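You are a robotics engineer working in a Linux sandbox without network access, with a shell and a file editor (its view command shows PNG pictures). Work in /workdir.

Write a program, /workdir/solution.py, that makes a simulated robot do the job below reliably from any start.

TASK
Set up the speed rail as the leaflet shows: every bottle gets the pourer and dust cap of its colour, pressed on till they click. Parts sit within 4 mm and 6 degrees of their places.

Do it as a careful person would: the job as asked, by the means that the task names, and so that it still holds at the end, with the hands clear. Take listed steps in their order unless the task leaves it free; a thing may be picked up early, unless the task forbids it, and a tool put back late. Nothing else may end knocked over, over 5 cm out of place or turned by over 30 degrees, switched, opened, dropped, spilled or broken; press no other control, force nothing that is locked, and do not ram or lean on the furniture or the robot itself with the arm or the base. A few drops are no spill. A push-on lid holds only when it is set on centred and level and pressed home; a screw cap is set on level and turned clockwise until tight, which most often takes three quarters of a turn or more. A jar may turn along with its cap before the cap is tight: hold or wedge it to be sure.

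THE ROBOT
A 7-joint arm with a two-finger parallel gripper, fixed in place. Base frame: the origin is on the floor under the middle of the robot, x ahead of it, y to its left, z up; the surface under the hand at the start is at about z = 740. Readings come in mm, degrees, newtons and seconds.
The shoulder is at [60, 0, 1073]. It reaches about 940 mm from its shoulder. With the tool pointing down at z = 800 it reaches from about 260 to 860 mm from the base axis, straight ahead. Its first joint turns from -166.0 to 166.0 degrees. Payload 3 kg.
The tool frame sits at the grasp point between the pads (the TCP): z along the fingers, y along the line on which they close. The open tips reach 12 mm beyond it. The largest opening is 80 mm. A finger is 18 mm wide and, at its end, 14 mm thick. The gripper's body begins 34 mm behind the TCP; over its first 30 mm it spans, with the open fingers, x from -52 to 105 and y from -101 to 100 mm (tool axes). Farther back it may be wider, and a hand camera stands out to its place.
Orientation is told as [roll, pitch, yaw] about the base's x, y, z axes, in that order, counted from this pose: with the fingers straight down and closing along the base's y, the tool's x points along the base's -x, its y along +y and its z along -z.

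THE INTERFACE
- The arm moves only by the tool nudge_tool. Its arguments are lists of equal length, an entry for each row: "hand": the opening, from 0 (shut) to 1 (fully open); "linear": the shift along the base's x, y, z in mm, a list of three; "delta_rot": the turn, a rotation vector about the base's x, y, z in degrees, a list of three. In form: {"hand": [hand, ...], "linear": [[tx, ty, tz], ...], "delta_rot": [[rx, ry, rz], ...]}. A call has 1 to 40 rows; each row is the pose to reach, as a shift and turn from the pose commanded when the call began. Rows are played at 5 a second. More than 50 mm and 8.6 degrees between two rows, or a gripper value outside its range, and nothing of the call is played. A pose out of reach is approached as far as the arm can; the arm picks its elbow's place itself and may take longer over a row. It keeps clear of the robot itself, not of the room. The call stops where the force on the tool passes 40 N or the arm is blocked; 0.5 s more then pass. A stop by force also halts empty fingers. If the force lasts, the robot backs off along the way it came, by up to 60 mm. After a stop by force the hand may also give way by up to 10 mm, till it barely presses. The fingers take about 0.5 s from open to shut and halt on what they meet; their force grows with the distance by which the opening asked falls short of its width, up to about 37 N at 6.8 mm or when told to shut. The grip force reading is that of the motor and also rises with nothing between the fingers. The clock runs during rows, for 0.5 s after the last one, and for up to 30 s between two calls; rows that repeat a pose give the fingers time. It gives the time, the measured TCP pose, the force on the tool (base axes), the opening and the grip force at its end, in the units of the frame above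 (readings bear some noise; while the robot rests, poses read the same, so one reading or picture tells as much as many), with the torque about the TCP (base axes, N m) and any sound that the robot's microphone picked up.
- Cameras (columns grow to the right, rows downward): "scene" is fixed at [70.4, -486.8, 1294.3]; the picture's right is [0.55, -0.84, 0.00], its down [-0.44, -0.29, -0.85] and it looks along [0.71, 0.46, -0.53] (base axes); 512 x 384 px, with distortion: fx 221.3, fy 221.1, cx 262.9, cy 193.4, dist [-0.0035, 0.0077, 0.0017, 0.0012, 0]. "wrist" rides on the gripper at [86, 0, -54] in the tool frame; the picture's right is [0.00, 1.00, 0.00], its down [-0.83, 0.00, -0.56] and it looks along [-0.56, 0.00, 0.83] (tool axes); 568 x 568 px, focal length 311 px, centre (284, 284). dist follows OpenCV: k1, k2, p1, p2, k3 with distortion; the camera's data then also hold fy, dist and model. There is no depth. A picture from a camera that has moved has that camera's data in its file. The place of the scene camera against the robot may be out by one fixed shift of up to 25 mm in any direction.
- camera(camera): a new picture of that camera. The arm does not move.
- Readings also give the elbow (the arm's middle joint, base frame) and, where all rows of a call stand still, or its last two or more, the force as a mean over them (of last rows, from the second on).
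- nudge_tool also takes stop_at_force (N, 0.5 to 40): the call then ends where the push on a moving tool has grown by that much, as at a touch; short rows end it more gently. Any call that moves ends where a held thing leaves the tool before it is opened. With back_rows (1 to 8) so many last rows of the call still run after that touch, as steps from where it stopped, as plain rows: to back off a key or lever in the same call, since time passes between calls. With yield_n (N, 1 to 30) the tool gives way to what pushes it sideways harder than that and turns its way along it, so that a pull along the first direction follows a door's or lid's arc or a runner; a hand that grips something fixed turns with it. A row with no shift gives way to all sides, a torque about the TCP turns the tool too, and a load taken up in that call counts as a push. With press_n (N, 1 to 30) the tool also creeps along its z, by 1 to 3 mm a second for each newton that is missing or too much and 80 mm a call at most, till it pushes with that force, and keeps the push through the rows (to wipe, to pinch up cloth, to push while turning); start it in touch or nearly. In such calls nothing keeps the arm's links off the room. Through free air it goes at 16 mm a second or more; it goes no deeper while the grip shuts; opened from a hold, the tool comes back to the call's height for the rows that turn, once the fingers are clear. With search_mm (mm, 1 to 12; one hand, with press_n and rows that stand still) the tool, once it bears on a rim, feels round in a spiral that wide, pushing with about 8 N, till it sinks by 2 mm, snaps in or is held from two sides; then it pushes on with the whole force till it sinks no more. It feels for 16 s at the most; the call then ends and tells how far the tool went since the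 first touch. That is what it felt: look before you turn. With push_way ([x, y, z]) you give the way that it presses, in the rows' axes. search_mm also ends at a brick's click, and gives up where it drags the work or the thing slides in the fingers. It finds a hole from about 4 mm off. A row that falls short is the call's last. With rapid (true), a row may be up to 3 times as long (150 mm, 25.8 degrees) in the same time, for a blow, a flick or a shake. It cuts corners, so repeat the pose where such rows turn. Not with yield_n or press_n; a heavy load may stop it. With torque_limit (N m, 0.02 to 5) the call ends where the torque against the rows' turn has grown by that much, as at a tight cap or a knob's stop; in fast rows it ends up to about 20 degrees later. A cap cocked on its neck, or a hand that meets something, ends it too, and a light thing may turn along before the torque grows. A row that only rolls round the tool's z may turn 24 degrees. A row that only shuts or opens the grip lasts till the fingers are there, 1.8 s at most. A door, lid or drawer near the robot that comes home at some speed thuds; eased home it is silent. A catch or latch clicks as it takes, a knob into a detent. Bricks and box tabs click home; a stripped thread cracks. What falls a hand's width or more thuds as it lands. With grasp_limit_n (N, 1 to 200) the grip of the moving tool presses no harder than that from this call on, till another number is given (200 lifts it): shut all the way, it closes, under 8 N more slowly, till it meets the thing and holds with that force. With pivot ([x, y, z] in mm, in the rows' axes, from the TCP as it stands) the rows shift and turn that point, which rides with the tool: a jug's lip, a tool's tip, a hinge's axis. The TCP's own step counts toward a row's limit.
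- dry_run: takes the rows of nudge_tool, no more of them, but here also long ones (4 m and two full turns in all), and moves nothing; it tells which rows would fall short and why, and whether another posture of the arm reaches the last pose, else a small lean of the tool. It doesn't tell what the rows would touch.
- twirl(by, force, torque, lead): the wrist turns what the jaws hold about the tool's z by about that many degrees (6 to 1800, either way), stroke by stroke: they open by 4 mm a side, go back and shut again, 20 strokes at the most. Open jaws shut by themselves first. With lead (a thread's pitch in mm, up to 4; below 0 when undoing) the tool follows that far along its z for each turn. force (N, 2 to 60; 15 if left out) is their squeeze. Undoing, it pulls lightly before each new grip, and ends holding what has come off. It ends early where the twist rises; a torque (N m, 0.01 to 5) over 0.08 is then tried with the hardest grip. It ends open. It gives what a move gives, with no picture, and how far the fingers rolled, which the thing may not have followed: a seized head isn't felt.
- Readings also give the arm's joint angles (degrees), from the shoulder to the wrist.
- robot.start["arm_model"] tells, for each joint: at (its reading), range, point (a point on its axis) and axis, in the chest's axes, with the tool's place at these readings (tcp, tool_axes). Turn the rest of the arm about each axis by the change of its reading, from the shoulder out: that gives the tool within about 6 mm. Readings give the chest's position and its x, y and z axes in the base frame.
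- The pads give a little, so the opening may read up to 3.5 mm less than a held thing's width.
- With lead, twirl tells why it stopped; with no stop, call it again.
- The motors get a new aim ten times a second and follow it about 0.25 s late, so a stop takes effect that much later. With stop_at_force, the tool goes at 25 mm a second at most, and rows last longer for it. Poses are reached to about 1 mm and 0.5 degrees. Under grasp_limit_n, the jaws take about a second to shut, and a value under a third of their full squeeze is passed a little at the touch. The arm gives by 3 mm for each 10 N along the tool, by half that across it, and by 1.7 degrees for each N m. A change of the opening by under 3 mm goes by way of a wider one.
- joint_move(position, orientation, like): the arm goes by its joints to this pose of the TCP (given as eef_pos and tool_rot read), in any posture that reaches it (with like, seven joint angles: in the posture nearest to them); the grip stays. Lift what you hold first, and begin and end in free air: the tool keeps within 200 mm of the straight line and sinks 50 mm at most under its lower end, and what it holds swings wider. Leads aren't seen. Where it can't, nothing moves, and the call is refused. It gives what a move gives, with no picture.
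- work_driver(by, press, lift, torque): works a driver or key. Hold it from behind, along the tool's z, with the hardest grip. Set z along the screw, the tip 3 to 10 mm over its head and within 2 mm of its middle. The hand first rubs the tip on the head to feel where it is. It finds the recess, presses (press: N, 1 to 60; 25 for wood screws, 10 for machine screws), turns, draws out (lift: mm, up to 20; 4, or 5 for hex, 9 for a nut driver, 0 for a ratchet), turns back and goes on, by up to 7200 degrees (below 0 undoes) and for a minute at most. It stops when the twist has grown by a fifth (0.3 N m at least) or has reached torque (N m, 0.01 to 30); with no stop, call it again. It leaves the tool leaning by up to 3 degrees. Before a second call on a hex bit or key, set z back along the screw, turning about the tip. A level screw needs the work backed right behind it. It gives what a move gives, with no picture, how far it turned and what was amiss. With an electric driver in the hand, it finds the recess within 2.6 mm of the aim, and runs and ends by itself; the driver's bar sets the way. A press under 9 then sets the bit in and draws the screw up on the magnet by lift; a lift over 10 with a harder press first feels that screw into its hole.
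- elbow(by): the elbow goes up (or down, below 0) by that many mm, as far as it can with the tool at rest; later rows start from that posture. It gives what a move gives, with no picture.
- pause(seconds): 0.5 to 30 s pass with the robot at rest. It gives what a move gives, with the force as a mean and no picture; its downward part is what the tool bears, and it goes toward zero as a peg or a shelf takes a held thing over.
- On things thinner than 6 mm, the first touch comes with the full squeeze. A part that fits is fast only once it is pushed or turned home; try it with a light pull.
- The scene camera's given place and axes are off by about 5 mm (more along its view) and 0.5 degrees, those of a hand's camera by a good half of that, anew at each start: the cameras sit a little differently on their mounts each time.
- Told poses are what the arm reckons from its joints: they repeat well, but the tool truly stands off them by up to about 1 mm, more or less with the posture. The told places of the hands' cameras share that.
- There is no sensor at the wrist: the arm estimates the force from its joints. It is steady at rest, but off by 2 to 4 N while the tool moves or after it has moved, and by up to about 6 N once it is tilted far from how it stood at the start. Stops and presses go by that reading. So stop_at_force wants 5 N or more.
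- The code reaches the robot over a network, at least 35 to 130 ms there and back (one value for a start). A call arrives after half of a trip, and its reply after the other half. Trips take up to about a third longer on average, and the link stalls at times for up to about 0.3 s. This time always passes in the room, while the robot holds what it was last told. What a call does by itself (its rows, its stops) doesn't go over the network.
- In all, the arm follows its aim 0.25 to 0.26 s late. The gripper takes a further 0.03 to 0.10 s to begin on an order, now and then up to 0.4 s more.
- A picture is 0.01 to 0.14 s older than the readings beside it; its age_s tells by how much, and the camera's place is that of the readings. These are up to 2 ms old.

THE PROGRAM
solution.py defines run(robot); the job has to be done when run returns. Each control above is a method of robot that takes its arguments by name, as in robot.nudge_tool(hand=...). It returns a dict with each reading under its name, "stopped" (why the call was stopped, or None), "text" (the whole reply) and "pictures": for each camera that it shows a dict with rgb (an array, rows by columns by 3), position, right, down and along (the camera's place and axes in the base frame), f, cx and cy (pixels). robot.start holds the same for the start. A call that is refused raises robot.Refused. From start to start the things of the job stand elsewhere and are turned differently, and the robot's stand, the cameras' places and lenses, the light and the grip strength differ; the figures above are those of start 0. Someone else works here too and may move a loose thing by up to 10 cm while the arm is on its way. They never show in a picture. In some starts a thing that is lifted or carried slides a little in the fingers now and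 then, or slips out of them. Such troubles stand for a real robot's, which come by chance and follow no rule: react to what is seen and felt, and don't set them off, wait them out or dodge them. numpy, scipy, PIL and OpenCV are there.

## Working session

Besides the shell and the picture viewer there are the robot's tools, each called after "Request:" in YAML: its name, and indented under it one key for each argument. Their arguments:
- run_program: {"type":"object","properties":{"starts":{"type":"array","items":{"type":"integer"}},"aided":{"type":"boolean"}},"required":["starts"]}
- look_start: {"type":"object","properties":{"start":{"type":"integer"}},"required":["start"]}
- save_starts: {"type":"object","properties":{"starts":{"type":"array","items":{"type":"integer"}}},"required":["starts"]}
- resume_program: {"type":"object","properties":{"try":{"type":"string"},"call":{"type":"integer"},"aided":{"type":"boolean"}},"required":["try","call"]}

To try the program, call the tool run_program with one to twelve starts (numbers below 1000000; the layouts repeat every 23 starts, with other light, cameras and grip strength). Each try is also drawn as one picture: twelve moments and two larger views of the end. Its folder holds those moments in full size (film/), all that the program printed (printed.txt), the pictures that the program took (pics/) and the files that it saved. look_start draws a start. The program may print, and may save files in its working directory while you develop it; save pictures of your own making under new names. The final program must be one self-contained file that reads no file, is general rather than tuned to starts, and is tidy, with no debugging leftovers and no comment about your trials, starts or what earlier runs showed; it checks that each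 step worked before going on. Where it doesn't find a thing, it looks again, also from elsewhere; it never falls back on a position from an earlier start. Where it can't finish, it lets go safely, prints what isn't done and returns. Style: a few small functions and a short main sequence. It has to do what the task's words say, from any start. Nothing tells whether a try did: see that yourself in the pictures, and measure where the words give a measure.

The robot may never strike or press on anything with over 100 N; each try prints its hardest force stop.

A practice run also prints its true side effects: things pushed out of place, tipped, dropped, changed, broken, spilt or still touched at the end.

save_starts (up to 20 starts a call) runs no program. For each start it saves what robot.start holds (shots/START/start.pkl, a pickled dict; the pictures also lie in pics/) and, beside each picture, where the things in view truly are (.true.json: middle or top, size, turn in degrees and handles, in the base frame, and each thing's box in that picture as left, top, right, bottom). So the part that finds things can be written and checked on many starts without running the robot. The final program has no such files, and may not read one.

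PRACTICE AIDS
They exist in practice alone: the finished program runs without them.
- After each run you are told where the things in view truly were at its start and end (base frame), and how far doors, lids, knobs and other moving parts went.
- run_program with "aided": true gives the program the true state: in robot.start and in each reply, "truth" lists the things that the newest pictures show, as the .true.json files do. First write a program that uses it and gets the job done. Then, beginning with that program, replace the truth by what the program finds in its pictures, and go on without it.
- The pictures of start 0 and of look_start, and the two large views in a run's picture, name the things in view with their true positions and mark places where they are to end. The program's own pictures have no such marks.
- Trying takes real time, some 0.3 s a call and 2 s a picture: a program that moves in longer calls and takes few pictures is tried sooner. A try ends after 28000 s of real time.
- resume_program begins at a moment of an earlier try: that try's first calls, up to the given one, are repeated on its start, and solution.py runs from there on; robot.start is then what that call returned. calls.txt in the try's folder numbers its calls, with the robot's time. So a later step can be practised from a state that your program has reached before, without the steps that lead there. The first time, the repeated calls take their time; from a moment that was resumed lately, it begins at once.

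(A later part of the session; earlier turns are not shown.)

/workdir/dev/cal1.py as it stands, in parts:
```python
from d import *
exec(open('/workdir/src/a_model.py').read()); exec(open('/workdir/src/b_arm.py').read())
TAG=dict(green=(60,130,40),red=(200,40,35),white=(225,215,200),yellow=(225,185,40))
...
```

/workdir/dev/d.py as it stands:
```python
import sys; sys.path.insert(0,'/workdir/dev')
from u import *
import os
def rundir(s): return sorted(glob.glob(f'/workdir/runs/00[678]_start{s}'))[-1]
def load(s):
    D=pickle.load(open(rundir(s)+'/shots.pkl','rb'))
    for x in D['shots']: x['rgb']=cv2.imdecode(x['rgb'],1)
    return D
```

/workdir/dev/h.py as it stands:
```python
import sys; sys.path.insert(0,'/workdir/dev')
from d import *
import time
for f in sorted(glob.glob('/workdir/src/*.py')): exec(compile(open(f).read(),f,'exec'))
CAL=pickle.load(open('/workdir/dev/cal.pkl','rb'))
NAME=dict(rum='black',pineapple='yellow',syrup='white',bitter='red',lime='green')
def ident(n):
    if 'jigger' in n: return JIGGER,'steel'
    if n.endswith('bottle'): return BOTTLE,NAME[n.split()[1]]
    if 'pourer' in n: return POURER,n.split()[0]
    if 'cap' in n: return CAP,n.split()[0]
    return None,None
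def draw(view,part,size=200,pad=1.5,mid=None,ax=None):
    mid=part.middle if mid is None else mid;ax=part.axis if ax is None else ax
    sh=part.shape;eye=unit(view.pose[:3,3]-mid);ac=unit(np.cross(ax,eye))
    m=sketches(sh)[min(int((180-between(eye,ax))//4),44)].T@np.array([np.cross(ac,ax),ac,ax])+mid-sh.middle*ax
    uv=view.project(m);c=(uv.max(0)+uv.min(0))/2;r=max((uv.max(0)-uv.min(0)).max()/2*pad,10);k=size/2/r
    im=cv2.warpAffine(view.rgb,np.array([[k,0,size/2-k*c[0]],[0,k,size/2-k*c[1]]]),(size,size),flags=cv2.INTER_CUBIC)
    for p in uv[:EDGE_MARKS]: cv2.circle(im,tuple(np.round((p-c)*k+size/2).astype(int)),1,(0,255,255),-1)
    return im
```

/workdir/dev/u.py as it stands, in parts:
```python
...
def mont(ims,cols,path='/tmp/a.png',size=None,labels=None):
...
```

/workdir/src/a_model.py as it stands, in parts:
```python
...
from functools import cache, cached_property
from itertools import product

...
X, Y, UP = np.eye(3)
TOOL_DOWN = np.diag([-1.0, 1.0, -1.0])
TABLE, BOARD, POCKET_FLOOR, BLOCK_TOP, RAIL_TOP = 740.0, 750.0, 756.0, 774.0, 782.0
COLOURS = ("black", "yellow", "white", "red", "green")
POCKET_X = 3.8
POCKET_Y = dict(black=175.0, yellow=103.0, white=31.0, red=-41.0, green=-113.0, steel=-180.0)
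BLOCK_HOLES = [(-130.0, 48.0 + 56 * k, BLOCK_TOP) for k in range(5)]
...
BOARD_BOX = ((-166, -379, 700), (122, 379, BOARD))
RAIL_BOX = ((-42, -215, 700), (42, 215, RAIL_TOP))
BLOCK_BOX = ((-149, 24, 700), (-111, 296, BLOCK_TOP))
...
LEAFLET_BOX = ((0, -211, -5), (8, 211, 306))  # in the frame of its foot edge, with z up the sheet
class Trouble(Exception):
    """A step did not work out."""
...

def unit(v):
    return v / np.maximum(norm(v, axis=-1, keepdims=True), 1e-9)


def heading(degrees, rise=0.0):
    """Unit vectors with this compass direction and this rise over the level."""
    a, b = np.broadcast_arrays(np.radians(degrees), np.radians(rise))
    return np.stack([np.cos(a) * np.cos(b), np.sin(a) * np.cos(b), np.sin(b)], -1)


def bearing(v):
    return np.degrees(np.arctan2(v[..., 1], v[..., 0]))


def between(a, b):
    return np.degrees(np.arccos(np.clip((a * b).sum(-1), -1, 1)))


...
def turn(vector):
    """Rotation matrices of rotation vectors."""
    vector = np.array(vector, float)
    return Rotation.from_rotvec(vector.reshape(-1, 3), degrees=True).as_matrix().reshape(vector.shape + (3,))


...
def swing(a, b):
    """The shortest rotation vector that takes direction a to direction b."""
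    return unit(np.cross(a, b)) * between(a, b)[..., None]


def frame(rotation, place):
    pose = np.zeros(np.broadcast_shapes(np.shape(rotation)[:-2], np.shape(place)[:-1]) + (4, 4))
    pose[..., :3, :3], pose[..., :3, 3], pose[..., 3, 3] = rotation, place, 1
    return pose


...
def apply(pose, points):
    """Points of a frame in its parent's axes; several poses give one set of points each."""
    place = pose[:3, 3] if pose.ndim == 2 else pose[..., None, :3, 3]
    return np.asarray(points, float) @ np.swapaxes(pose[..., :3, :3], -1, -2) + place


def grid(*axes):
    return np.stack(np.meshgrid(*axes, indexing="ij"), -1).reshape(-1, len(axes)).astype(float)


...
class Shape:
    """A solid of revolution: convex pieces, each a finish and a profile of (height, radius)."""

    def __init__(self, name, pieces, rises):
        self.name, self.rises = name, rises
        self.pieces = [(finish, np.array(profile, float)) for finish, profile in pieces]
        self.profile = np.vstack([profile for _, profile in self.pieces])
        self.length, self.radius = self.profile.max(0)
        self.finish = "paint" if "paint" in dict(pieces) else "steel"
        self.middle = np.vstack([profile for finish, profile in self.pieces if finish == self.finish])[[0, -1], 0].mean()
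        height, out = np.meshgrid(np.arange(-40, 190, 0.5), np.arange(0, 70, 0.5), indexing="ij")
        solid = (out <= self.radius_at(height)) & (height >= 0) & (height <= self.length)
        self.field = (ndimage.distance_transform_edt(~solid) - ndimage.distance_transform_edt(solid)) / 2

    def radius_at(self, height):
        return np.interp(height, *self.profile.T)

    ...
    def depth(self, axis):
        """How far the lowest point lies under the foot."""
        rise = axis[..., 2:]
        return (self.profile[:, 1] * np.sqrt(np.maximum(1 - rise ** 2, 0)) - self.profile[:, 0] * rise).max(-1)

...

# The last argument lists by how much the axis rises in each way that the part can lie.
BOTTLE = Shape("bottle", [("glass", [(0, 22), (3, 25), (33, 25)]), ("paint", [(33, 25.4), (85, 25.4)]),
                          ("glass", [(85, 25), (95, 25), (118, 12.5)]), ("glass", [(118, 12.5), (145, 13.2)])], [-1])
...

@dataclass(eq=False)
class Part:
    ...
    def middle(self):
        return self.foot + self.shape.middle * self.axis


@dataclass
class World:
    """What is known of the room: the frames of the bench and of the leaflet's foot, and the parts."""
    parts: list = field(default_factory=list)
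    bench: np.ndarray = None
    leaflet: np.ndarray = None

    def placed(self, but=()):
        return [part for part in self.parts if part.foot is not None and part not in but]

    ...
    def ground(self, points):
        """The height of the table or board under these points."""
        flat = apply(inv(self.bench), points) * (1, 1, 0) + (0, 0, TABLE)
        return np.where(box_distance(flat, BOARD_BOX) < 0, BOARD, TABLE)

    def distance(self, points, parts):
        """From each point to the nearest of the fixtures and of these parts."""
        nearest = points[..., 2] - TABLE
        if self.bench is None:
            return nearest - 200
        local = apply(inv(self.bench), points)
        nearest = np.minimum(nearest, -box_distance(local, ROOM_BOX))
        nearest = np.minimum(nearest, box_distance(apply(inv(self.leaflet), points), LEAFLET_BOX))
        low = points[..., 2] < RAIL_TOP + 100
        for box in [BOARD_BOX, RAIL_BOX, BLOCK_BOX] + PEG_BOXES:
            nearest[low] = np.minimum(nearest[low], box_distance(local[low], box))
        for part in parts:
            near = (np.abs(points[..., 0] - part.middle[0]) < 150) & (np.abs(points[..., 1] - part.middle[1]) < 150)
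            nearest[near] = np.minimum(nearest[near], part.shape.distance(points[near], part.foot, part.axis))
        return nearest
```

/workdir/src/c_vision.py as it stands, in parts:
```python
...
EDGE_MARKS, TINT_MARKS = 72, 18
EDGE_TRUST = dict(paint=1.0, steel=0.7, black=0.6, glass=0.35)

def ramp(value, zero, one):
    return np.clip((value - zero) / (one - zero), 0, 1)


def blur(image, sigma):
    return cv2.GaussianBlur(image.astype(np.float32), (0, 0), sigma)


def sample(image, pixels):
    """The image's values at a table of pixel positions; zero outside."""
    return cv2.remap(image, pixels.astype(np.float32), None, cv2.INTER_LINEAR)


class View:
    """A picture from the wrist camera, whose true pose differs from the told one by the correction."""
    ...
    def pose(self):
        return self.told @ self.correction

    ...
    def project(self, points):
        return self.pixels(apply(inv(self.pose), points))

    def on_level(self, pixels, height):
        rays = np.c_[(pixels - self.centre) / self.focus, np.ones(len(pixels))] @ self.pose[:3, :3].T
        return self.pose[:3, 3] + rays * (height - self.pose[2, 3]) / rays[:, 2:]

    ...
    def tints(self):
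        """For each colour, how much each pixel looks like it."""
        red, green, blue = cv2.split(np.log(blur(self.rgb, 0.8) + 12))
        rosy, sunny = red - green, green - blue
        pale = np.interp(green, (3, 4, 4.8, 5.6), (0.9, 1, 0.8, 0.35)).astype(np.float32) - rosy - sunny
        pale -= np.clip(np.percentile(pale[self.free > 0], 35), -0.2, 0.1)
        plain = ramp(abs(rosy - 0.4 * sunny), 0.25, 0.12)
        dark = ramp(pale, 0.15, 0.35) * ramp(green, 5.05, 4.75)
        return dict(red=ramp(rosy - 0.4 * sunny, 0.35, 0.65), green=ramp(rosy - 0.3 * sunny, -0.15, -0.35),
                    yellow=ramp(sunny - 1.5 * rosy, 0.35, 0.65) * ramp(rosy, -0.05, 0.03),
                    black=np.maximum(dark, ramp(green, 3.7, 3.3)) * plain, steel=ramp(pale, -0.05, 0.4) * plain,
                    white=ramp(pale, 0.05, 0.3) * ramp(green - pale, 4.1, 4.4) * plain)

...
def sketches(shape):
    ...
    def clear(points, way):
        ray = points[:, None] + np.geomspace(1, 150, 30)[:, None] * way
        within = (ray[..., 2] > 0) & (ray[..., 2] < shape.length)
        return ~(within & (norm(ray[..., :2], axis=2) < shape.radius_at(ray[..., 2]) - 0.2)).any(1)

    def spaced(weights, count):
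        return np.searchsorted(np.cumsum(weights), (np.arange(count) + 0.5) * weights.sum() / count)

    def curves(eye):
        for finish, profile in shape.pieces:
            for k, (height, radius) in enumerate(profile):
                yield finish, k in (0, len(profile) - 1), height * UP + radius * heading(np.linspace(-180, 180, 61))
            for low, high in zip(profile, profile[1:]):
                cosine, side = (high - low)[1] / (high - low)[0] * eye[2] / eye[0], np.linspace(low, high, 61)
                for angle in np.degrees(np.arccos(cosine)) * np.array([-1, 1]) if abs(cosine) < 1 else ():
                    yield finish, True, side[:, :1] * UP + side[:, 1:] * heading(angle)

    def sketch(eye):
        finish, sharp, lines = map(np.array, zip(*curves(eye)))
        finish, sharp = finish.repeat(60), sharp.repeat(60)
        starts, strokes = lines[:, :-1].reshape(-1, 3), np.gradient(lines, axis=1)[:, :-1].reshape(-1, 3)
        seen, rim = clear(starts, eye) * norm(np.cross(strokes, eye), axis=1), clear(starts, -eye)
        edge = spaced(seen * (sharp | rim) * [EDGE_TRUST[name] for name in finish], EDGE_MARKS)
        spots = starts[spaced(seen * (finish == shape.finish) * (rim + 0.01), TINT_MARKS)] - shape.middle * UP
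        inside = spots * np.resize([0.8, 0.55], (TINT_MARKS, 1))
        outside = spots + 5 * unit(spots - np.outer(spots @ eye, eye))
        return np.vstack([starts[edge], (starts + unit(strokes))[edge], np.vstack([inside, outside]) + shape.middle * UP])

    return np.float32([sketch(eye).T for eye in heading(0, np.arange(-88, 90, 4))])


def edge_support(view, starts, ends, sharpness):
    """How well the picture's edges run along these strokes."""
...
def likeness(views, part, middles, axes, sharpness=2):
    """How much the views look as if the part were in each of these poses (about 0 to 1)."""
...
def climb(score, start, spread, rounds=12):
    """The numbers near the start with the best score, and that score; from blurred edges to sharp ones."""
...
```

```bash
cd /workdir && python - <<'EOF'
s=open('src/a_model.py').read()
a=s.index('# The last argument lists');b=s.index('@dataclass(eq=False)')
s=s[:a]+'''BOTTLE = Shape("bottle", [("glass", [(0, 22), (4, 25.7), (35.3, 25.7)]), ("paint", [(35.3, 26), (85, 26)]),
                          ("glass", [(85, 25.6), (94, 25.6), (118, 12.5)]), ("glass", [(118, 12.5), (145, 13.4)])],
               rises=[0], shows_at=[65, 28])
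POURER = Shape("pourer", [("black", [(0, 6.2), (4, 8.2), (20.3, 8.8)]), ("paint", [(20.3, 14.8), (31, 14.8)]),
                          ("steel", [(31, 4.9), (60, 2.7)])], rises=[21, -8], shows_at=[28, 17])
CAP = Shape("dust cap", [("paint", [(0, 8.9), (28, 9), (31.5, 8), (34, 5.5), (35, 2.5)])], rises=[0, 34], shows_at=[24, 11])
JIGGER = Shape("jigger", [("steel", [(0, 18.8), (35, 10)]), ("steel", [(35, 10), (83, 20.3)])], rises=[1], shows_at=[82, 26])


'''+s[b:]
s=s.replace('''    """A solid of revolution: convex pieces, each a finish and a profile of (height, radius)."""

    def __init__(self, name, pieces, rises):
        self.name, self.rises = name, rises
''','''    """A solid of revolution made of pieces, each a finish and a profile of (height, radius).

    rises: the slope of its axis in each way that it can lie.
    shows_at: the heights over the ground at which its colour shows best, standing and lying.
    """

    def __init__(self, name, pieces, rises, shows_at):
        self.name, self.rises, self.shows_at = name, rises, shows_at
''')
s=s.replace('''    def distance(self, points, parts):
        """From each''','''    def resting(self, shape, spots, axes):
        """Where the middle of a part is when it rests on the ground at these spots with these axes."""
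        height = self.ground(spots) + shape.depth(axes) + shape.middle * axes[..., 2]
        return spots * (1, 1, 0) + height[..., None] * UP

    def distance(self, points, parts):
        """From each''')
s=s.replace('''        return self.foot + self.shape.middle * self.axis
''','''        return self.foot + self.shape.middle * self.axis

    @property
    def skin(self):
        return self.shape.skin(self.foot, self.axis)

    def at(self, middle, axis):
        return Part(self.shape, self.colour, middle - self.shape.middle * axis, axis)
''')
open('src/a_model.py','w').write(s)
EOF
cat > src/d_find.py <<'EOF'


# ---------------------------------------------------------------- finding things in pictures

TAG_COLOURS = dict(green=(60, 130, 40), red=(200, 40, 35), white=(225, 215, 200), yellow=(225, 185, 40))


def guess_bench(view):
    """Frames that put the rail's red and green tags on blobs of those colours, each with how grey the rail then is."""
    def blobs(colour):
        _, _, stats, centres = cv2.connectedComponentsWithStats(np.uint8(view.tints[colour] > 0.5))
        return view.on_level(centres[1:][stats[1:, cv2.CC_STAT_AREA] > 20], RAIL_TOP)

    top = np.r_[grid([37], range(-205, 210, 15), [RAIL_TOP]), grid([-37, -20, 0, 20], range(-149, 212, 72), [RAIL_TOP])]
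    for red, green, twist in product(blobs("red"), blobs("green"), (0, -2, 2, -4, 4)):
        if 60 < norm(red - green) < 85:
            rotation = turn((bearing(red - green) - 90 + twist) * UP)
            bench = frame(rotation, (red + green) / 2 - rotation @ (TAG_X, -77, RAIL_TOP))
            yield sample(view.tints["steel"], view.project(apply(bench, top))[None]).mean() - abs(twist) / 300, bench


def landmarks():
    """The tags on the rail and the holes in the block: their places and how they look from above, 2 pixels a mm."""
    def pattern(cover, colour, ground):
        return np.float32(ground + np.clip(cover + 0.5, 0, 1)[..., None] * np.subtract(colour, ground))

    x, y = abs(np.mgrid[-15:16, -60:61] / 2)
    for colour, rgb in TAG_COLOURS.items():
        yield np.array([TAG_X, POCKET_Y[colour], RAIL_TOP]), pattern(np.minimum(5 - x, 24 - y), rgb, (85, 80, 78))
    for hole in BLOCK_HOLES:
        yield np.array(hole), pattern(9.25 - np.hypot(*np.mgrid[-26:27, -26:27] / 2), (30, 20, 10), (200, 150, 90))


def sight_landmarks(view, bench):
    """The place and the pixel of each landmark that the view shows clearly."""
    for place, pattern in landmarks():
        rows, columns = np.add(pattern.shape[:2], 80)
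        patch = place + grid(range(rows), range(columns), [0]) / 2 - (rows // 2 / 2, columns // 2 / 2, 0)
        pixels = view.project(apply(bench, patch)).reshape(rows, columns, 2)
        fits = cv2.matchTemplate(np.float32(sample(view.rgb, pixels)), pattern, cv2.TM_CCOEFF_NORMED)
        row, column = np.unravel_index(fits.argmax(), fits.shape)
        found = pixels[row:row + rows - 80, column:column + columns - 80]
        if fits.max() > 0.84 and sample(view.free, found).min() > 0.5:
            yield place, found[len(found) // 2, found.shape[1] // 2]


def calibrate(views, bench):
    """The camera's correction and the bench frame that explain the landmarks in all views."""
    sightings = [(inv(view.told), *sighting) for view in views for sighting in sight_landmarks(view, bench)]
    if len(sightings) < 20:
        raise Trouble("too little of the rail is in sight")
    to_told, places, pixels = map(np.array, zip(*sightings))

    def frames(numbers):
        return frame(turn(numbers[:3]), numbers[3:6]), bench @ frame(turn(numbers[6] * UP), (*numbers[7:], 0))

    def misses(numbers):
        correction, moved = frames(numbers)
        return (views[0].pixels(apply(inv(correction) @ to_told @ moved, places[:, None])[:, 0]) - pixels).ravel()

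    fit = least_squares(misses, np.zeros(9), loss="soft_l1", f_scale=0.3)
    if np.median(abs(fit.fun)) > 1:
        raise Trouble("the pictures of the rail do not agree")
    return frames(fit.x)


def find_leaflet(views, bench):
    """The frame of the leaflet's foot edge, where white paper borders on the wood."""
    def poses(numbers):
        return bench @ frame(turn(numbers[:, 2:] * UP) @ turn(30 * Y), numbers * (1, 1, 0) + TABLE * UP)

    def contrast(numbers, sharpness):
        gap, total = (14, 6, 2.5)[sharpness], 0
        for out, view in product((gap, -gap), views):
            border = np.r_[grid([0], range(-200, 201, 20), [-out]), grid([0], [-210 - out, 210 + out], range(10, 150, 15))]
            total -= out * sample(view.tints["steel"] * view.free, view.project(apply(poses(numbers), border))).mean(1)
        return total

    tries = grid(range(110, 240, 10), range(-200, 201, 10), range(-12, 13, 4))
    return poses(climb(contrast, tries[contrast(tries, 0).argmax()], (6, 6, 2))[0][None])[0]


def views_of(world, views, part, point):
    """The nearest few of the views that show this point."""
    views = [view for view in views if sample(view.free, view.project(point + part.shape.radius * CORNERS)[None]).mean() > 0.7]
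    views.sort(key=lambda view: norm(view.pose[:3, 3] - point))
    return [view for view in views if world.in_sight(point, view.pose[None, :3, 3], part)[0] > 0][:5]


def likely_spots(world, views, part):
    """Free spots of the table over which the views agree on the part's colour, the likeliest first."""
    xs, ys = range(-410, 340, 3), range(-680, 680, 3)
    flat, found = apply(world.bench, grid(xs, ys, [0])).reshape(len(xs), len(ys), 3), []
    for height in part.shape.shows_at:
        spots, tint, seen = flat + (world.ground(flat) + height)[..., None] * UP, 0, 1
        for view in views:
            pixels = view.project(spots)
            tint, seen = tint + sample(view.tints[part.colour] * view.free, pixels), seen + sample(view.free, pixels)
        blob = blur(tint / seen, part.shape.radius / 7) - 0.7 * blur(tint / seen, part.shape.radius / 2)
        peaks = (blob == ndimage.maximum_filter(blob, 5)) & (blob > 0.04)
        free = world.distance(spots[peaks], world.placed([part])) > 0.4 * part.shape.radius
        found += zip(blob[peaks][free], spots[peaks][free])
    spots = []
    for _, spot in sorted(found, key=lambda pair: -pair[0]):
        if all(norm((spot - other)[:2]) > part.shape.radius for other in spots):
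            spots.append(spot)
    return spots[:8]


def settle(world, views, guess):
    """Fits a roughly known pose to the views, resting on the ground unless it clearly does not: (likeness, part)."""
    across, rise = turn(swing(UP, guess.axis)).T[:2], 90 - between(guess.axis, UP)

    def loose(numbers):
        return guess.middle + numbers[:, :3], unit(guess.axis + numbers[:, 3:] @ across / guess.shape.length)

    def resting(numbers):
        axes = heading(bearing(guess.axis) + np.degrees(numbers[:, 2] / guess.shape.length), rise)
        return world.resting(guess.shape, guess.middle + numbers, axes), axes

    def fit(poses, spread, bonus):
        numbers, score = climb(lambda tries, sharpness: likeness(views, guess, *poses(tries), sharpness), np.zeros(len(spread)), spread, 16)
        return score + bonus, guess.at(*(values[0] for values in poses(numbers[None])))

    return max(fit(resting, (2.5, 2.5, 6), 0), fit(loose, (2.5, 2.5, 3, 6, 6), -0.05 if rise > 89 else -0.01), key=first)


def recognise(world, views, part, spot):
    """Tries all ways that the part can stand or lie near this spot: (likeness, part) for the best."""
    views = views_of(world, views, part, spot)
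    if len(views) < 2:
        return 0, None
    steps = np.arange(-1, 1.01, 1 / np.ceil(part.shape.length / 24)) * min(part.shape.length / 5, 24)
    spots, guesses = spot + grid(steps, steps, [0]), []
    for axis in [UP] + [heading(*angles) for angles in product(range(0, 360, 12), part.shape.rises)]:
        axes = np.tile(axis, (len(spots), 1))
        middles = world.resting(part.shape, spots, axes)
        scores = likeness(views, part, middles, axes, 0)
        guesses.append((scores.max(), part.at(middles[scores.argmax()], axis)))
    lying = max(guesses[1:], key=first)[1]
    other_way = max((pair for pair in guesses[1:] if pair[1].axis[:2] @ lying.axis[:2] < 0), key=first)[1]
    return max((settle(world, views, guess) for guess in (guesses[0][1], lying, other_way)), key=first)


def find_parts(world, views, parts):
    """Gives each of these parts the pose that looks most like it; those that are not seen get none."""
    for part in parts:
        part.foot = None
    for group in ([p for p in parts if p.shape is BOTTLE], [p for p in parts if p.shape is not BOTTLE]):
        finds = [(*recognise(world, views, part, spot), part) for part in group for spot in likely_spots(world, views, part)]
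        LOG.append(finds)
        for score, found, part in sorted(finds, key=first, reverse=True):
            if score > 0.25 and part.foot is None and world.distance(found.skin, world.placed()).min() > -7:
                part.foot, part.axis = found.foot, found.axis
EOF
python - <<'EOF'
s=open('/workdir/src/a_model.py').read()
s=s.replace("POCKET_X = 3.8","POCKET_X, TAG_X = 3.8, -34.0")
s=s.replace("TOOL_DOWN =","CORNERS = np.array(list(product((-1.0, 1.0), repeat=3)))\nTOOL_DOWN =")
s=s.replace("def unit(v):","def first(pair):\n    return pair[0]\n\n\ndef unit(v):")
s=s.replace('''    def distance(self, points, parts):
        """From each''','''    def in_sight(self, point, eyes, part=None):
        """The room round the line of sight from each eye to a point of this part."""
        rays = point + unit(eyes - point)[:, None] * np.arange(12, 200, 6)[:, None]
        return self.distance(rays, self.placed([part])).min(1)

    def distance(self, points, parts):
        """From each''')
open('/workdir/src/a_model.py','w').write(s)
EOF
cat > dev/t5.py <<'EOF'
from h import *
import h
FIT=pickle.load(open('fit.pkl','rb'))
for s in map(int,sys.argv[1:]):
    h.LOG=LOG=[]
    D=load(s);t0=time.time()
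    XS=[x for x in D['shots'] if x['tag'] in('over','cal','survey')]
    V=[View(x,np.eye(4),80) for x in XS]
    sc,B=max((g for v in V[:3] for g in guess_bench(v)),key=first)
    C,B=calibrate(V,B);V=[View(x,C,80) for x in XS]
    w=World([Part(*ident(n)) for n in D['truth']],B);t1=time.time()
    w.leaflet=find_leaflet(V,B);L=inv(B)@w.leaflet;t2=time.time()
    find_parts(w,V,w.parts)
    print(s,'rail %.2f'%sc,abs(C-CAL[s][0]).max().round(2),'leaflet',L[:2,3],bearing(L[:3,1]).round(1)-90,'time',np.diff([t0,t1,t2,time.time()]).round())
    TT={t['name']:t for x in XS for t in x['truth']}
    for n,p in zip(D['truth'],w.parts):
        t=TT.get(n,D['truth'][n]);cen=np.array(t['centre'])
        F=[(sc,norm(f.foot+f.axis*f.shape.length/2-cen)) if f else (0,999) for l in LOG for sc,f,q in l if q is p]
        good=max([a for a,e in F if e<8],default=0);bad=max([a for a,e in F if e>=20],default=0);rank=[k for k,(a,e) in enumerate(F) if e<8][:1]
        e=norm(p.foot+p.axis*p.shape.length/2-cen) if p.foot is not None else 999
        dt=between(p.axis,UP)-t['tilt'] if p.foot is not None else 0
        if e>4 or abs(dt)>6 or good<.4 or good-bad<.12 or rank[0]>3: print('   ',n,'tilt',t['tilt'],'err %.1f %.0f good %.2f bad %.2f'%(e,dt,good,bad),rank,apply(inv(B),cen).round(),flush=True)
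EOF
cd dev; export OMP_NUM_THREADS=1 OPENBLAS_NUM_THREADS=1; (python t5.py 0 1 2 3 > /tmp/o1 2>&1 &  python t5.py 5 8 13 14 > /tmp/o2 2>&1; wait); cat /tmp/o1 /tmp/o2
```

```text
0 rail 0.96 0.35 leaflet [147.35 -60.86] 0.4000000000000057 time [ 1.  1. 42.]
    short jigger tilt 88 err 1.9 0 good 0.45 bad 0.34 [1] [-226. -318.  760.]
1 rail 1.00 0.27 leaflet [151.92   7.01] -0.7999999999999972 time [ 1.  1. 49.]
    small rum bottle tilt 91 err 25.2 -4 good 0.00 bad 0.43 [] [   9. -470.  765.]
2 rail 1.00 0.17 leaflet [150.93 -20.62] -1.0999999999999943 time [ 1.  1. 41.]
    small pineapple bottle tilt 0 err 6.3 5 good 0.55 bad 0.23 [0] [-63. 331. 822.]
3 rail 0.99 0.25 leaflet [150.1   -5.56] 1.0999999999999943 time [ 1.  1. 46.]
    small rum bottle tilt 91 err 2.6 2 good 0.62 bad 0.47 [5] [ 219. -303.  765.]
5 rail 1.00 0.51 leaflet [146.43  -3.91] -0.29999999999999716 time [ 1.  1. 45.]
    small rum bottle tilt 90 err 999.0 0 good 0.00 bad 0.27 [] [  38. -472.  766.]
    small syrup bottle tilt 0 err 1.8 0 good 0.60 bad 0.51 [1] [-166. -334.  822.]
8 rail 1.00 0.09 leaflet [145.57  -0.56] 0.0 time [ 1.  1. 42.]
    small pineapple bottle tilt 90 err 220.9 -90 good 0.41 bad 0.44 [5] [ 33. 488. 766.]
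    short jigger tilt 0 err 1.5 0 good 0.50 bad 0.35 [4] [ 84. -66. 791.]
13 rail 1.00 0.15 leaflet [148.4   52.26] -1.4000000000000057 time [ 1.  1. 44.]
    small rum bottle tilt 91 err 999.0 0 good 0.00 bad 0.33 [] [ 214. -371.  765.]
    white pourer tilt 0 err 0.7 0 good 0.68 bad 0.35 [5] [ 113. -166.  780.]
    green pourer tilt 0 err 0.9 0 good 0.79 bad 0.68 [0] [ 15. 428. 770.]
14 rail 1.00 0.31 leaflet [145.94   1.74] 0.0 time [ 1.  1. 46.]
    small rum bottle tilt 0 err 0.9 0 good 0.66 bad 0.32 [5] [ 170. -285.  812.]
```

```bash
cd /workdir/dev && cat > t6.py <<'EOF'
from h import *
FIT=pickle.load(open('fit.pkl','rb'));ims=[];lab=[]
for s,n in [(1,'small rum bottle'),(5,'small rum bottle'),(13,'small rum bottle'),(8,'small pineapple bottle'),(2,'small pineapple bottle'),(14,'small rum bottle')]:
    D=load(s);C,B=CAL[s]
    V=[View(x,C,80) for x in D['shots'] if x['tag'] in('over','cal','survey')]
    w=World([],B);w.leaflet=find_leaflet(V,B);p=Part(*ident(n)).at(*FIT[s,n][:2])
    vs=views_of(w,V,p,p.middle);print(s,len(vs),likeness(vs,p,p.middle[None],p.axis[None]),[np.round(q-p.middle) for q in likely_spots(w,V,p)][:8])
    for k in range(4):
        if k<len(vs):
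            v=vs[k];ims.append(draw(v,p));v.rgb=np.uint8(np.dstack([v.tints[p.colour]*255]*3));ims.append(draw(v,p))
        else: ims+=[np.zeros((200,200,3))]*2
mont(ims,8)
EOF
python t6.py
```

```text
1 5 [0.57] [array([  0., -57.,   3.]), array([166., 543.,  40.]), array([-227.,  618.,    3.]), array([105., 465.,  50.]), array([-419.,  543.,   40.]), array([-21., 306.,  50.]), array([ 165., -213.,    3.]), array([-15.,  15.,  40.])]
5 5 [0.52] [array([129., 532.,  40.]), array([-219.,  684.,    3.]), array([147., 442.,   3.]), array([-77., 309.,  50.]), array([-450.,  336.,   40.]), array([-41., 309.,  50.]), array([-450.,  513.,   40.]), array([171., 529.,   3.])]
13 3 [0.61] [array([-205.,  220.,   50.]), array([-32., 493.,  40.]), array([-308.,  712.,   13.]), array([-238.,  217.,   50.]), array([-613.,  327.,   40.]), array([-613.,  459.,   40.]), array([-202.,  280.,   50.]), array([-209.,  493.,   50.])]
8 5 [0.28] [array([-212., -187.,    3.]), array([ -9., -33.,   3.]), array([ 0., 39.,  3.]), array([  53., -894.,    3.]), array([-36., -60.,  40.]), array([-24.,  -3.,  40.]), array([   7., -198.,   50.]), array([ -80., -381.,   50.])]
2 5 [0.47] [array([-1., -1.,  7.]), array([101.,  26., -30.]), array([  87., -721.,  -40.]), array([80.,  2.,  7.]), array([ 56.,  77., -40.]), array([ 399., -595.,   -3.]), array([137., 104., -40.]), array([ 65., 125., -40.])]
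14 3 [0.58] [array([-34., 529., -32.]), array([ -4., 355.,   5.]), array([-580.,  156.,    5.]), array([-580.,  117.,    5.]), array([ 14., 265., -32.]), array([  5.,  10., -32.]), array([-580.,  243.,    5.]), array([-172.,  160.,   15.])]
```

View /tmp/a.png

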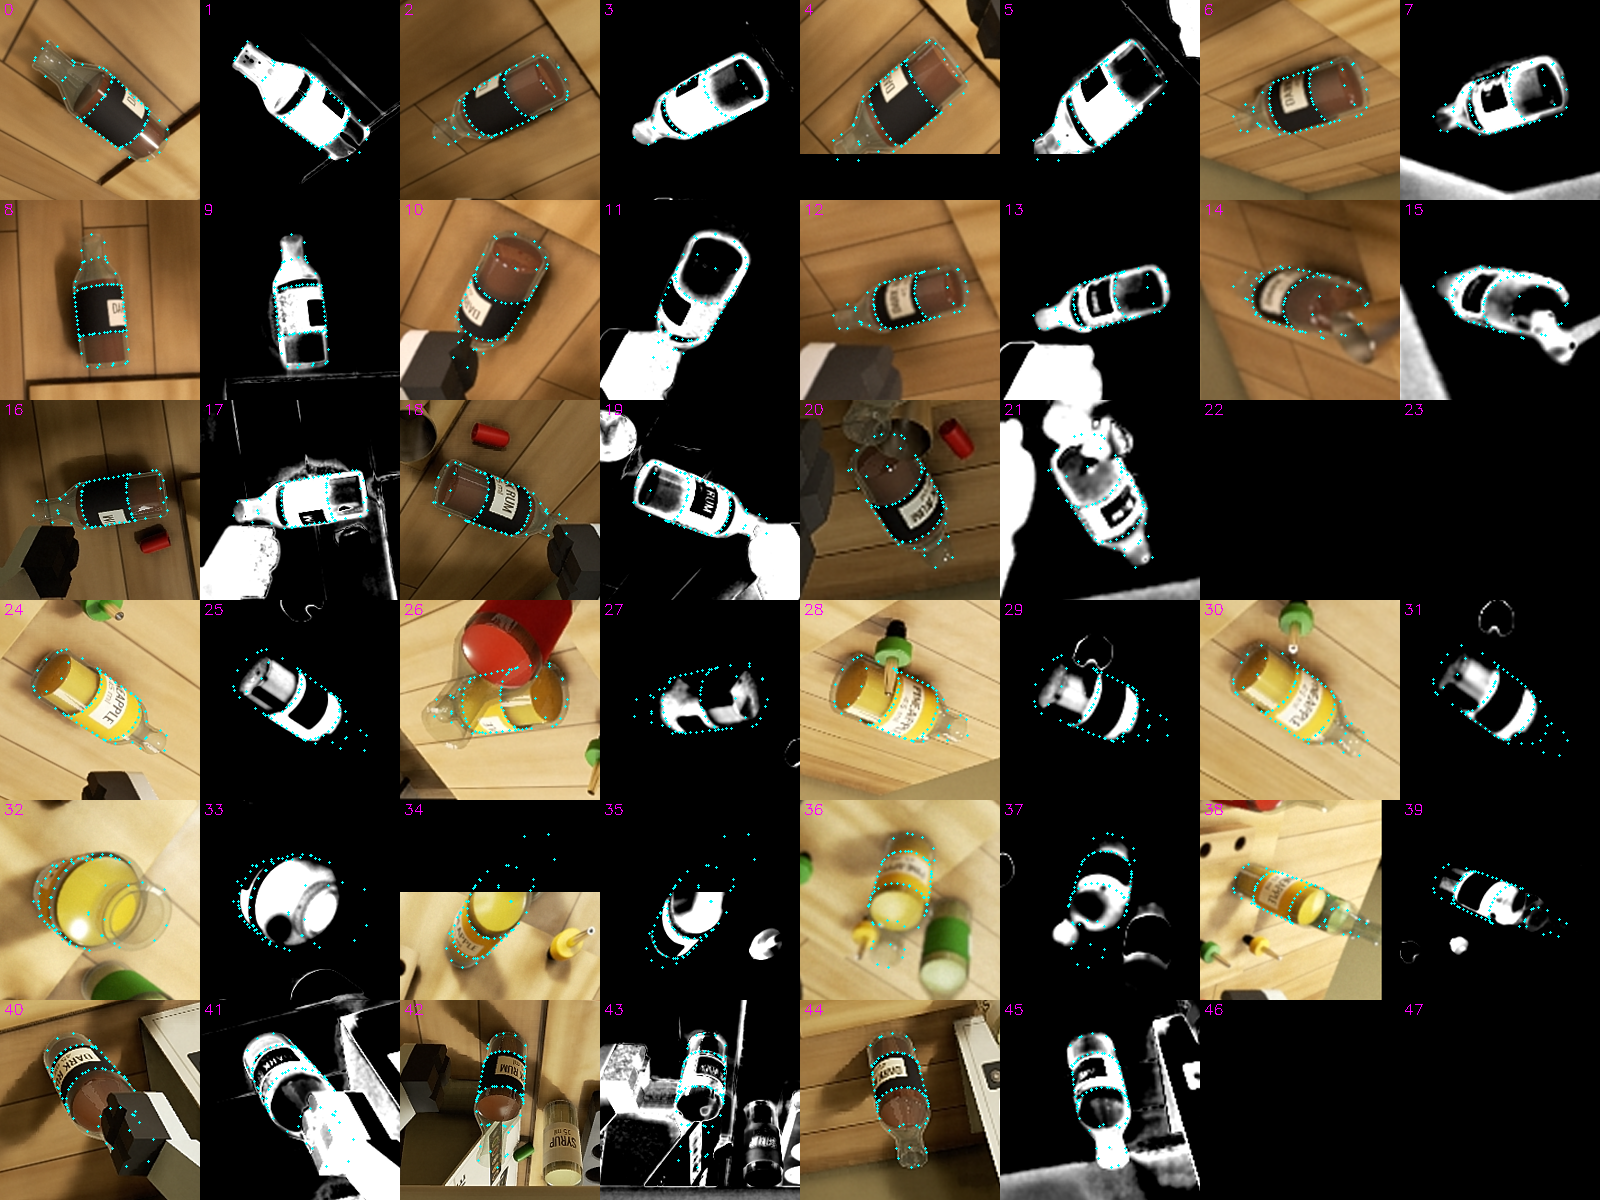

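```bash
cd /workdir && python - <<'EOF'
s=open('src/a_model.py').read()
a=s.index('BOTTLE = Shape');b=s.index('POURER = Shape')
s=s[:a]+'''BOTTLE = Shape("bottle", [("glass", [(0, 22), (4, 25.7), (35.3, 25.7)]), ("label", [(35.3, 26), (70, 26)]),
                          ("paint", [(70, 26), (85, 26)]), ("glass", [(85, 25.6), (94, 25.6), (118, 12.5), (145, 13.4)])],
               rises=[0], shows_at=[65, 28])
'''+s[b:]
open('src/a_model.py','w').write(s)
s=open('src/c_vision.py').read()
s=s.replace("EDGE_TRUST = dict(paint=1.0,","EDGE_TRUST = dict(paint=1.0, label=1.0,")
a=s.index('    def curves(eye):');b=s.index('    return np.float32([sketch')
s=s[:a]+'''    def curves(eye):
        for finish, profile in shape.pieces:
            for height, radius in profile:
                sharp = height in profile[[0, -1], 0] and (shape.profile == (height, radius)).all(1).sum() == 1
                yield finish, sharp, height * UP + radius * circle
            for low, high in zip(profile, profile[1:]):
                cosine, side = (high - low)[1] / (high - low)[0] * eye[2] / eye[0], np.linspace(low, high, len(circle))
                for angle in np.degrees(np.arccos(cosine)) * np.array([-1, 1]) if abs(cosine) < 1 else ():
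                    yield finish, True, side[:, :1] * UP + side[:, 1:] * heading(angle)

    def sketch(eye):
        finish, sharp, lines = map(np.array, zip(*curves(eye)))
        finish, sharp = finish.repeat(len(circle)), sharp.repeat(len(circle))
        starts, strokes = lines.reshape(-1, 3), np.gradient(lines, axis=1).reshape(-1, 3)
        seen, rim = clear(starts, eye) * norm(np.cross(strokes, eye), axis=1), clear(starts, -eye)
        edge = spaced(seen * (sharp | rim) * [EDGE_TRUST[name] for name in finish], EDGE_MARKS)
        border = starts[spaced(seen * (finish == shape.finish) * (rim + 0.01), TINT_MARKS)] - middle
        beside = border + 5 * unit(border - np.outer(border @ eye, eye))
        facing = circle[spaced(np.maximum(circle @ eye + 0.05, 0), TINT_MARKS)]
        on = facing * (shape.radius_at(shape.middle) - 2.5) + np.resize([-3, 3], (TINT_MARKS, 1)) * UP
        return np.vstack([starts[edge], (starts + unit(strokes))[edge], middle + on, middle + beside])

    circle, middle = heading(np.arange(0, 360, 6)), shape.middle * UP
'''+s[b:]
s=s.replace('''black=np.maximum(dark, ramp(green, 3.7, 3.3)) * plain,''','''black=np.maximum(dark, ramp(green, 3.7, 3.3)) * ramp(abs(rosy - 0.4 * sunny - 0.1), 0.4, 0.22),''')
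open('src/c_vision.py','w').write(s)
s=open('src/d_find.py').read()
a=s.index('def likely_spots');b=s.index('def settle')
s=s[:a]+'''def over_wood(world, view):
    """A weight for each pixel: high where the background is the bare table or board."""
    def outline(pose, box):
        return cv2.convexHull(view.project(apply(pose, grid(*zip(*box)))).astype(np.int32))

    weight = np.ones_like(view.free)
    for fixture in (outline(world.bench, RAIL_BOX), outline(world.leaflet, LEAFLET_BOX)):
        cv2.fillConvexPoly(weight, fixture, 0.12)
    return weight * view.free


def likely_spots(world, views, part):
    """Free spots of the table over which the views agree on the part's colour, the likeliest first."""
    xs, ys = range(-400, 340, 3), range(-680, 680, 3)
    flat, found = apply(world.bench, grid(xs, ys, [0])).reshape(len(xs), len(ys), 3), []
    for height in part.shape.shows_at:
        spots, agreed, seen = flat + (world.ground(flat) + height)[..., None] * UP, 0, 0.7
        for view in views:
            pixels, weight = view.project(spots), over_wood(world, view)
            tint = np.maximum(view.tints[part.colour], 0.5 * (part.shape is BOTTLE) * view.tints["steel"])
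            agreed, seen = agreed + sample(tint * weight, pixels), seen + sample(weight, pixels)
        blob = blur(agreed / seen, part.shape.radius / 6) - 0.7 * blur(agreed / seen, part.shape.radius / 2)
        peaks = (blob == ndimage.maximum_filter(blob, 5, mode="constant", cval=1)) & (blob > 0.03)
        free = world.distance(spots[peaks], world.placed([part])) > 0.4 * part.shape.radius
        found += zip(blob[peaks][free], spots[peaks][free])
    spots = []
    for _, spot in sorted(found, key=first, reverse=True):
        if all(norm((spot - other)[:2]) > 0.7 * part.shape.radius for other in spots):
            spots.append(spot)
    return spots[:8]


'''+s[b:]
a=s.index('def recognise');b=s.index('def find_parts')
s=s[:a]+'''def guess_poses(world, views, part, spot):
    """The best standing pose near this spot and the best lying ones, either way round, each after its likeness."""
    def best(axis, along):
        forward = heading(bearing(axis))
        spots = spot + grid(along, np.linspace(-0.4, 0.4, 5) * shape.radius) @ [forward, np.cross(UP, forward)]
        axes = np.tile(axis, (len(spots), 1))
        middles = world.resting(shape, spots, axes)
        scores = likeness(views, part, middles, axes, 0)
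        return scores.max(), part.at(middles[scores.argmax()], axis)

    shape = part.shape
    shifts = shape.middle - np.arange(0.2 * shape.length, 0.75 * shape.length, 4.5)
    lying = [best(heading(*angles), shifts) for angles in product(range(0, 360, 12), shape.rises)]
    one_way = max(lying, key=first)
    other_way = max((pair for pair in lying if pair[1].axis[:2] @ one_way[1].axis[:2] < 0), key=first)
    return best(UP, np.linspace(-0.4, 0.4, 5) * shape.radius), one_way, other_way


def recognise(world, views, part, spots):
    """The poses near these spots that look most like the part, each after its likeness."""
    guesses = []
    for spot in spots:
        near = views_of(world, views, part, spot)
        guesses += [(*guess, near) for guess in guess_poses(world, near[:4], part, spot)] if len(near) > 1 else []
    return [settle(world, near, guess) for _, guess, near in sorted(guesses, key=first)[-6:]]


'''+s[b:]
a=s.index('    for group in');b=s.index('        LOG.append')
s=s[:a]+'''    def turn_of(part):  # the things that are hardest to mistake come first
        return 3 if part.shape is not BOTTLE else dict(black=1, white=2).get(part.colour, 0)

    for _, group in groupby(sorted(parts, key=turn_of), turn_of):
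        finds = [(*find, part) for part in group for find in recognise(world, views, part, likely_spots(world, views, part))]
'''+s[b:]
open('src/d_find.py','w').write(s)
s=open('src/a_model.py').read()
s=s.replace("import product","import groupby, product").replace("((-42, -215, 700)","((-42, -215, TABLE)")
open('src/a_model.py','w').write(s)
EOF
cd dev; sed -i 's/ or rank\[0\]>3//' t5.py; cat > par.sh <<'EOF'
#!/bin/bash
# par.sh script args... : splits args over two processes
export OMP_NUM_THREADS=1 OPENBLAS_NUM_THREADS=1 OPENCV_FOR_THREADS_NUM=1
s=$1; shift; a=(); b=(); i=0
for x in "$@"; do if (( i%2 )); then b+=($x); else a+=($x); fi; i=$((i+1)); done
python $s ${a[@]} > /tmp/o1 2>&1 & python $s ${b[@]} > /tmp/o2 2>&1; wait; cat /tmp/o1 /tmp/o2
EOF
chmod +x par.sh; time ./par.sh t5.py $(seq 0 22)
```

```text
0 rail 0.96 0.35 leaflet [147.35 -60.86] 0.4000000000000057 time [ 1.  1. 23.]
2 rail 1.00 0.17 leaflet [150.93 -20.62] -1.0999999999999943 time [ 1.  1. 22.]
    small rum bottle tilt 90 err 2.0 0 good 0.69 bad 0.65 [3] [ 120. -464.  766.]
    small syrup bottle tilt 91 err 1.6 -2 good 0.61 bad 0.58 [4] [ 225. -277.  765.]
4 rail 0.96 0.43 leaflet [142.53  -5.7 ] -0.5999999999999943 time [ 1.  1. 22.]
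    short jigger tilt 0 err 0.7 0 good 0.30 bad 0.31 [0] [-202. -192.  781.]
6 rail 1.00 0.26 leaflet [145.53   0.69] 0.0 time [ 1.  1. 20.]
    small rum bottle tilt 90 err 2.0 -2 good 0.66 bad 0.62 [3] [-253. -324.  766.]
    short jigger tilt 0 err 335.3 90 good 0.00 bad 0.35 [] [  22. -408.  781.]
8 rail 1.00 0.09 leaflet [145.57  -0.56] 0.0 time [ 1.  1. 20.]
    small pineapple bottle tilt 90 err 5.7 0 good 0.61 bad 0.41 [4] [ 33. 488. 766.]
10 rail 0.97 0.04 leaflet [145.44  56.16] -2.0 time [ 1.  1. 21.]
12 rail 1.00 0.75 leaflet [158.27  -8.66] 0.09999999999999432 time [ 1.  1. 22.]
14 rail 1.00 0.31 leaflet [145.94   1.74] 0.0 time [ 1.  1. 22.]
    short jigger tilt 0 err 9.8 11 good 0.00 bad 0.35 [] [ -57. -399.  781.]
16 rail 1.00 0.22 leaflet [146.59  11.27] -1.5999999999999943 time [ 1.  1. 20.]
    small syrup bottle tilt 90 err 0.7 0 good 0.75 bad 0.67 [4] [-266. -173.  766.]
    green dust cap tilt 0 err 0.9 0 good 0.73 bad 0.62 [5] [-225.  -86.  758.]
18 rail 1.00 0.25 leaflet [150.82   0.03] -1.4000000000000057 time [ 1.  1. 21.]
20 rail 1.00 0.22 leaflet [150.91   3.19] -1.0 time [ 1.  1. 22.]
    short jigger tilt 0 err 0.5 0 good 0.38 bad 0.32 [1] [ 160. -315.  781.]
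22 rail 1.00 0.16 leaflet [147.31  -2.83] -1.7999999999999972 time [ 1.  1. 21.]
    small lime bottle tilt 91 err 1.4 -0 good 0.60 bad 0.53 [3] [225. 243. 765.]
    green pourer tilt 0 err 0.9 0 good 0.80 bad 0.71 [5] [ 90.  18. 780.]
1 rail 1.00 0.27 leaflet [151.92   7.01] -0.7999999999999972 time [ 1.  1. 23.]
    small rum bottle tilt 91 err 2.6 0 good 0.73 bad 0.67 [3] [   9. -470.  765.]
    small syrup bottle tilt 91 err 1.9 -1 good 0.68 bad 0.59 [3] [-279. -236.  765.]
    short jigger tilt 0 err 1.6 0 good 0.45 bad 0.34 [4] [103.   8. 791.]
3 rail 0.99 0.25 leaflet [150.1   -5.56] 1.0999999999999943 time [ 1.  1. 22.]
    small rum bottle tilt 91 err 1.2 1 good 0.69 bad 0.61 [4] [ 219. -303.  765.]
5 rail 1.00 0.51 leaflet [146.43  -3.91] -0.29999999999999716 time [ 1.  1. 21.]
    small rum bottle tilt 90 err 2.1 1 good 0.59 bad 0.54 [4] [  38. -472.  766.]
    small lime bottle tilt 90 err 3.2 1 good 0.66 bad 0.56 [3] [ 76. 466. 766.]
    black dust cap tilt 0 err 2.4 0 good 0.63 bad 0.52 [3] [-186. -158.  758.]
7 rail 1.00 0.37 leaflet [156.09 -30.5 ] 0.29999999999999716 time [ 1.  1. 21.]
9 rail 1.00 0.24 leaflet [147.21   3.17] 0.09999999999999432 time [ 1.  1. 21.]
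    small rum bottle tilt 91 err 2.4 -0 good 0.65 bad 0.57 [4] [ -38. -473.  765.]
    small pineapple bottle tilt 91 err 1.1 -0 good 0.72 bad 0.63 [5] [-266.   -7.  765.]
    short jigger tilt 0 err 1.1 0 good 0.42 bad 0.34 [5] [ 96. -59. 791.]
    green dust cap tilt 0 err 197.5 0 good 0.68 bad 0.69 [1] [  72. -182.  768.]
11 rail 1.00 0.38 leaflet [143.59   6.43] -0.4000000000000057 time [ 1.  1. 21.]
    short jigger tilt 0 err 999.0 0 good 0.00 bad 0.27 [] [  73. -424.  781.]
13 rail 1.00 0.15 leaflet [148.4   52.26] -1.4000000000000057 time [ 1.  1. 21.]
    small rum bottle tilt 91 err 2.2 -1 good 0.75 bad 0.65 [4] [ 214. -371.  765.]
    small bitter bottle tilt 91 err 1.3 -0 good 0.68 bad 0.60 [3] [106. 484. 765.]
15 rail 1.00 0.49 leaflet [145.8   -4.06] 0.0 time [ 1.  1. 22.]
    short jigger tilt 0 err 1.2 0 good 0.45 bad 0.34 [5] [ -89. -143.  791.]
    red dust cap tilt 0 err 1.3 0 good 0.49 bad 0.41 [2] [-103.   64.  768.]
17 rail 1.00 0.26 leaflet [157.38  -5.04] -0.4000000000000057 time [ 1.  1. 20.]
    small bitter bottle tilt 90 err 8.3 1 good 0.00 bad 0.40 [] [ -3. 462. 766.]
19 rail 0.99 0.19 leaflet [149.74  -3.07] -1.5999999999999943 time [ 1.  1. 22.]
    small rum bottle tilt 90 err 1.6 0 good 0.72 bad 0.62 [4] [ -27. -487.  766.]
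21 rail 1.00 0.14 leaflet [156.5   55.01] -1.0 time [ 1.  1. 21.]
    small syrup bottle tilt 90 err 0.8 0 good 0.69 bad 0.64 [5] [-265.  -49.  766.]
    short jigger tilt 0 err 1.6 0 good 0.41 bad 0.33 [4] [ 106. -137.  791.]
real	4m42.949s
user	8m57.348s
sys	0m1.620s
```

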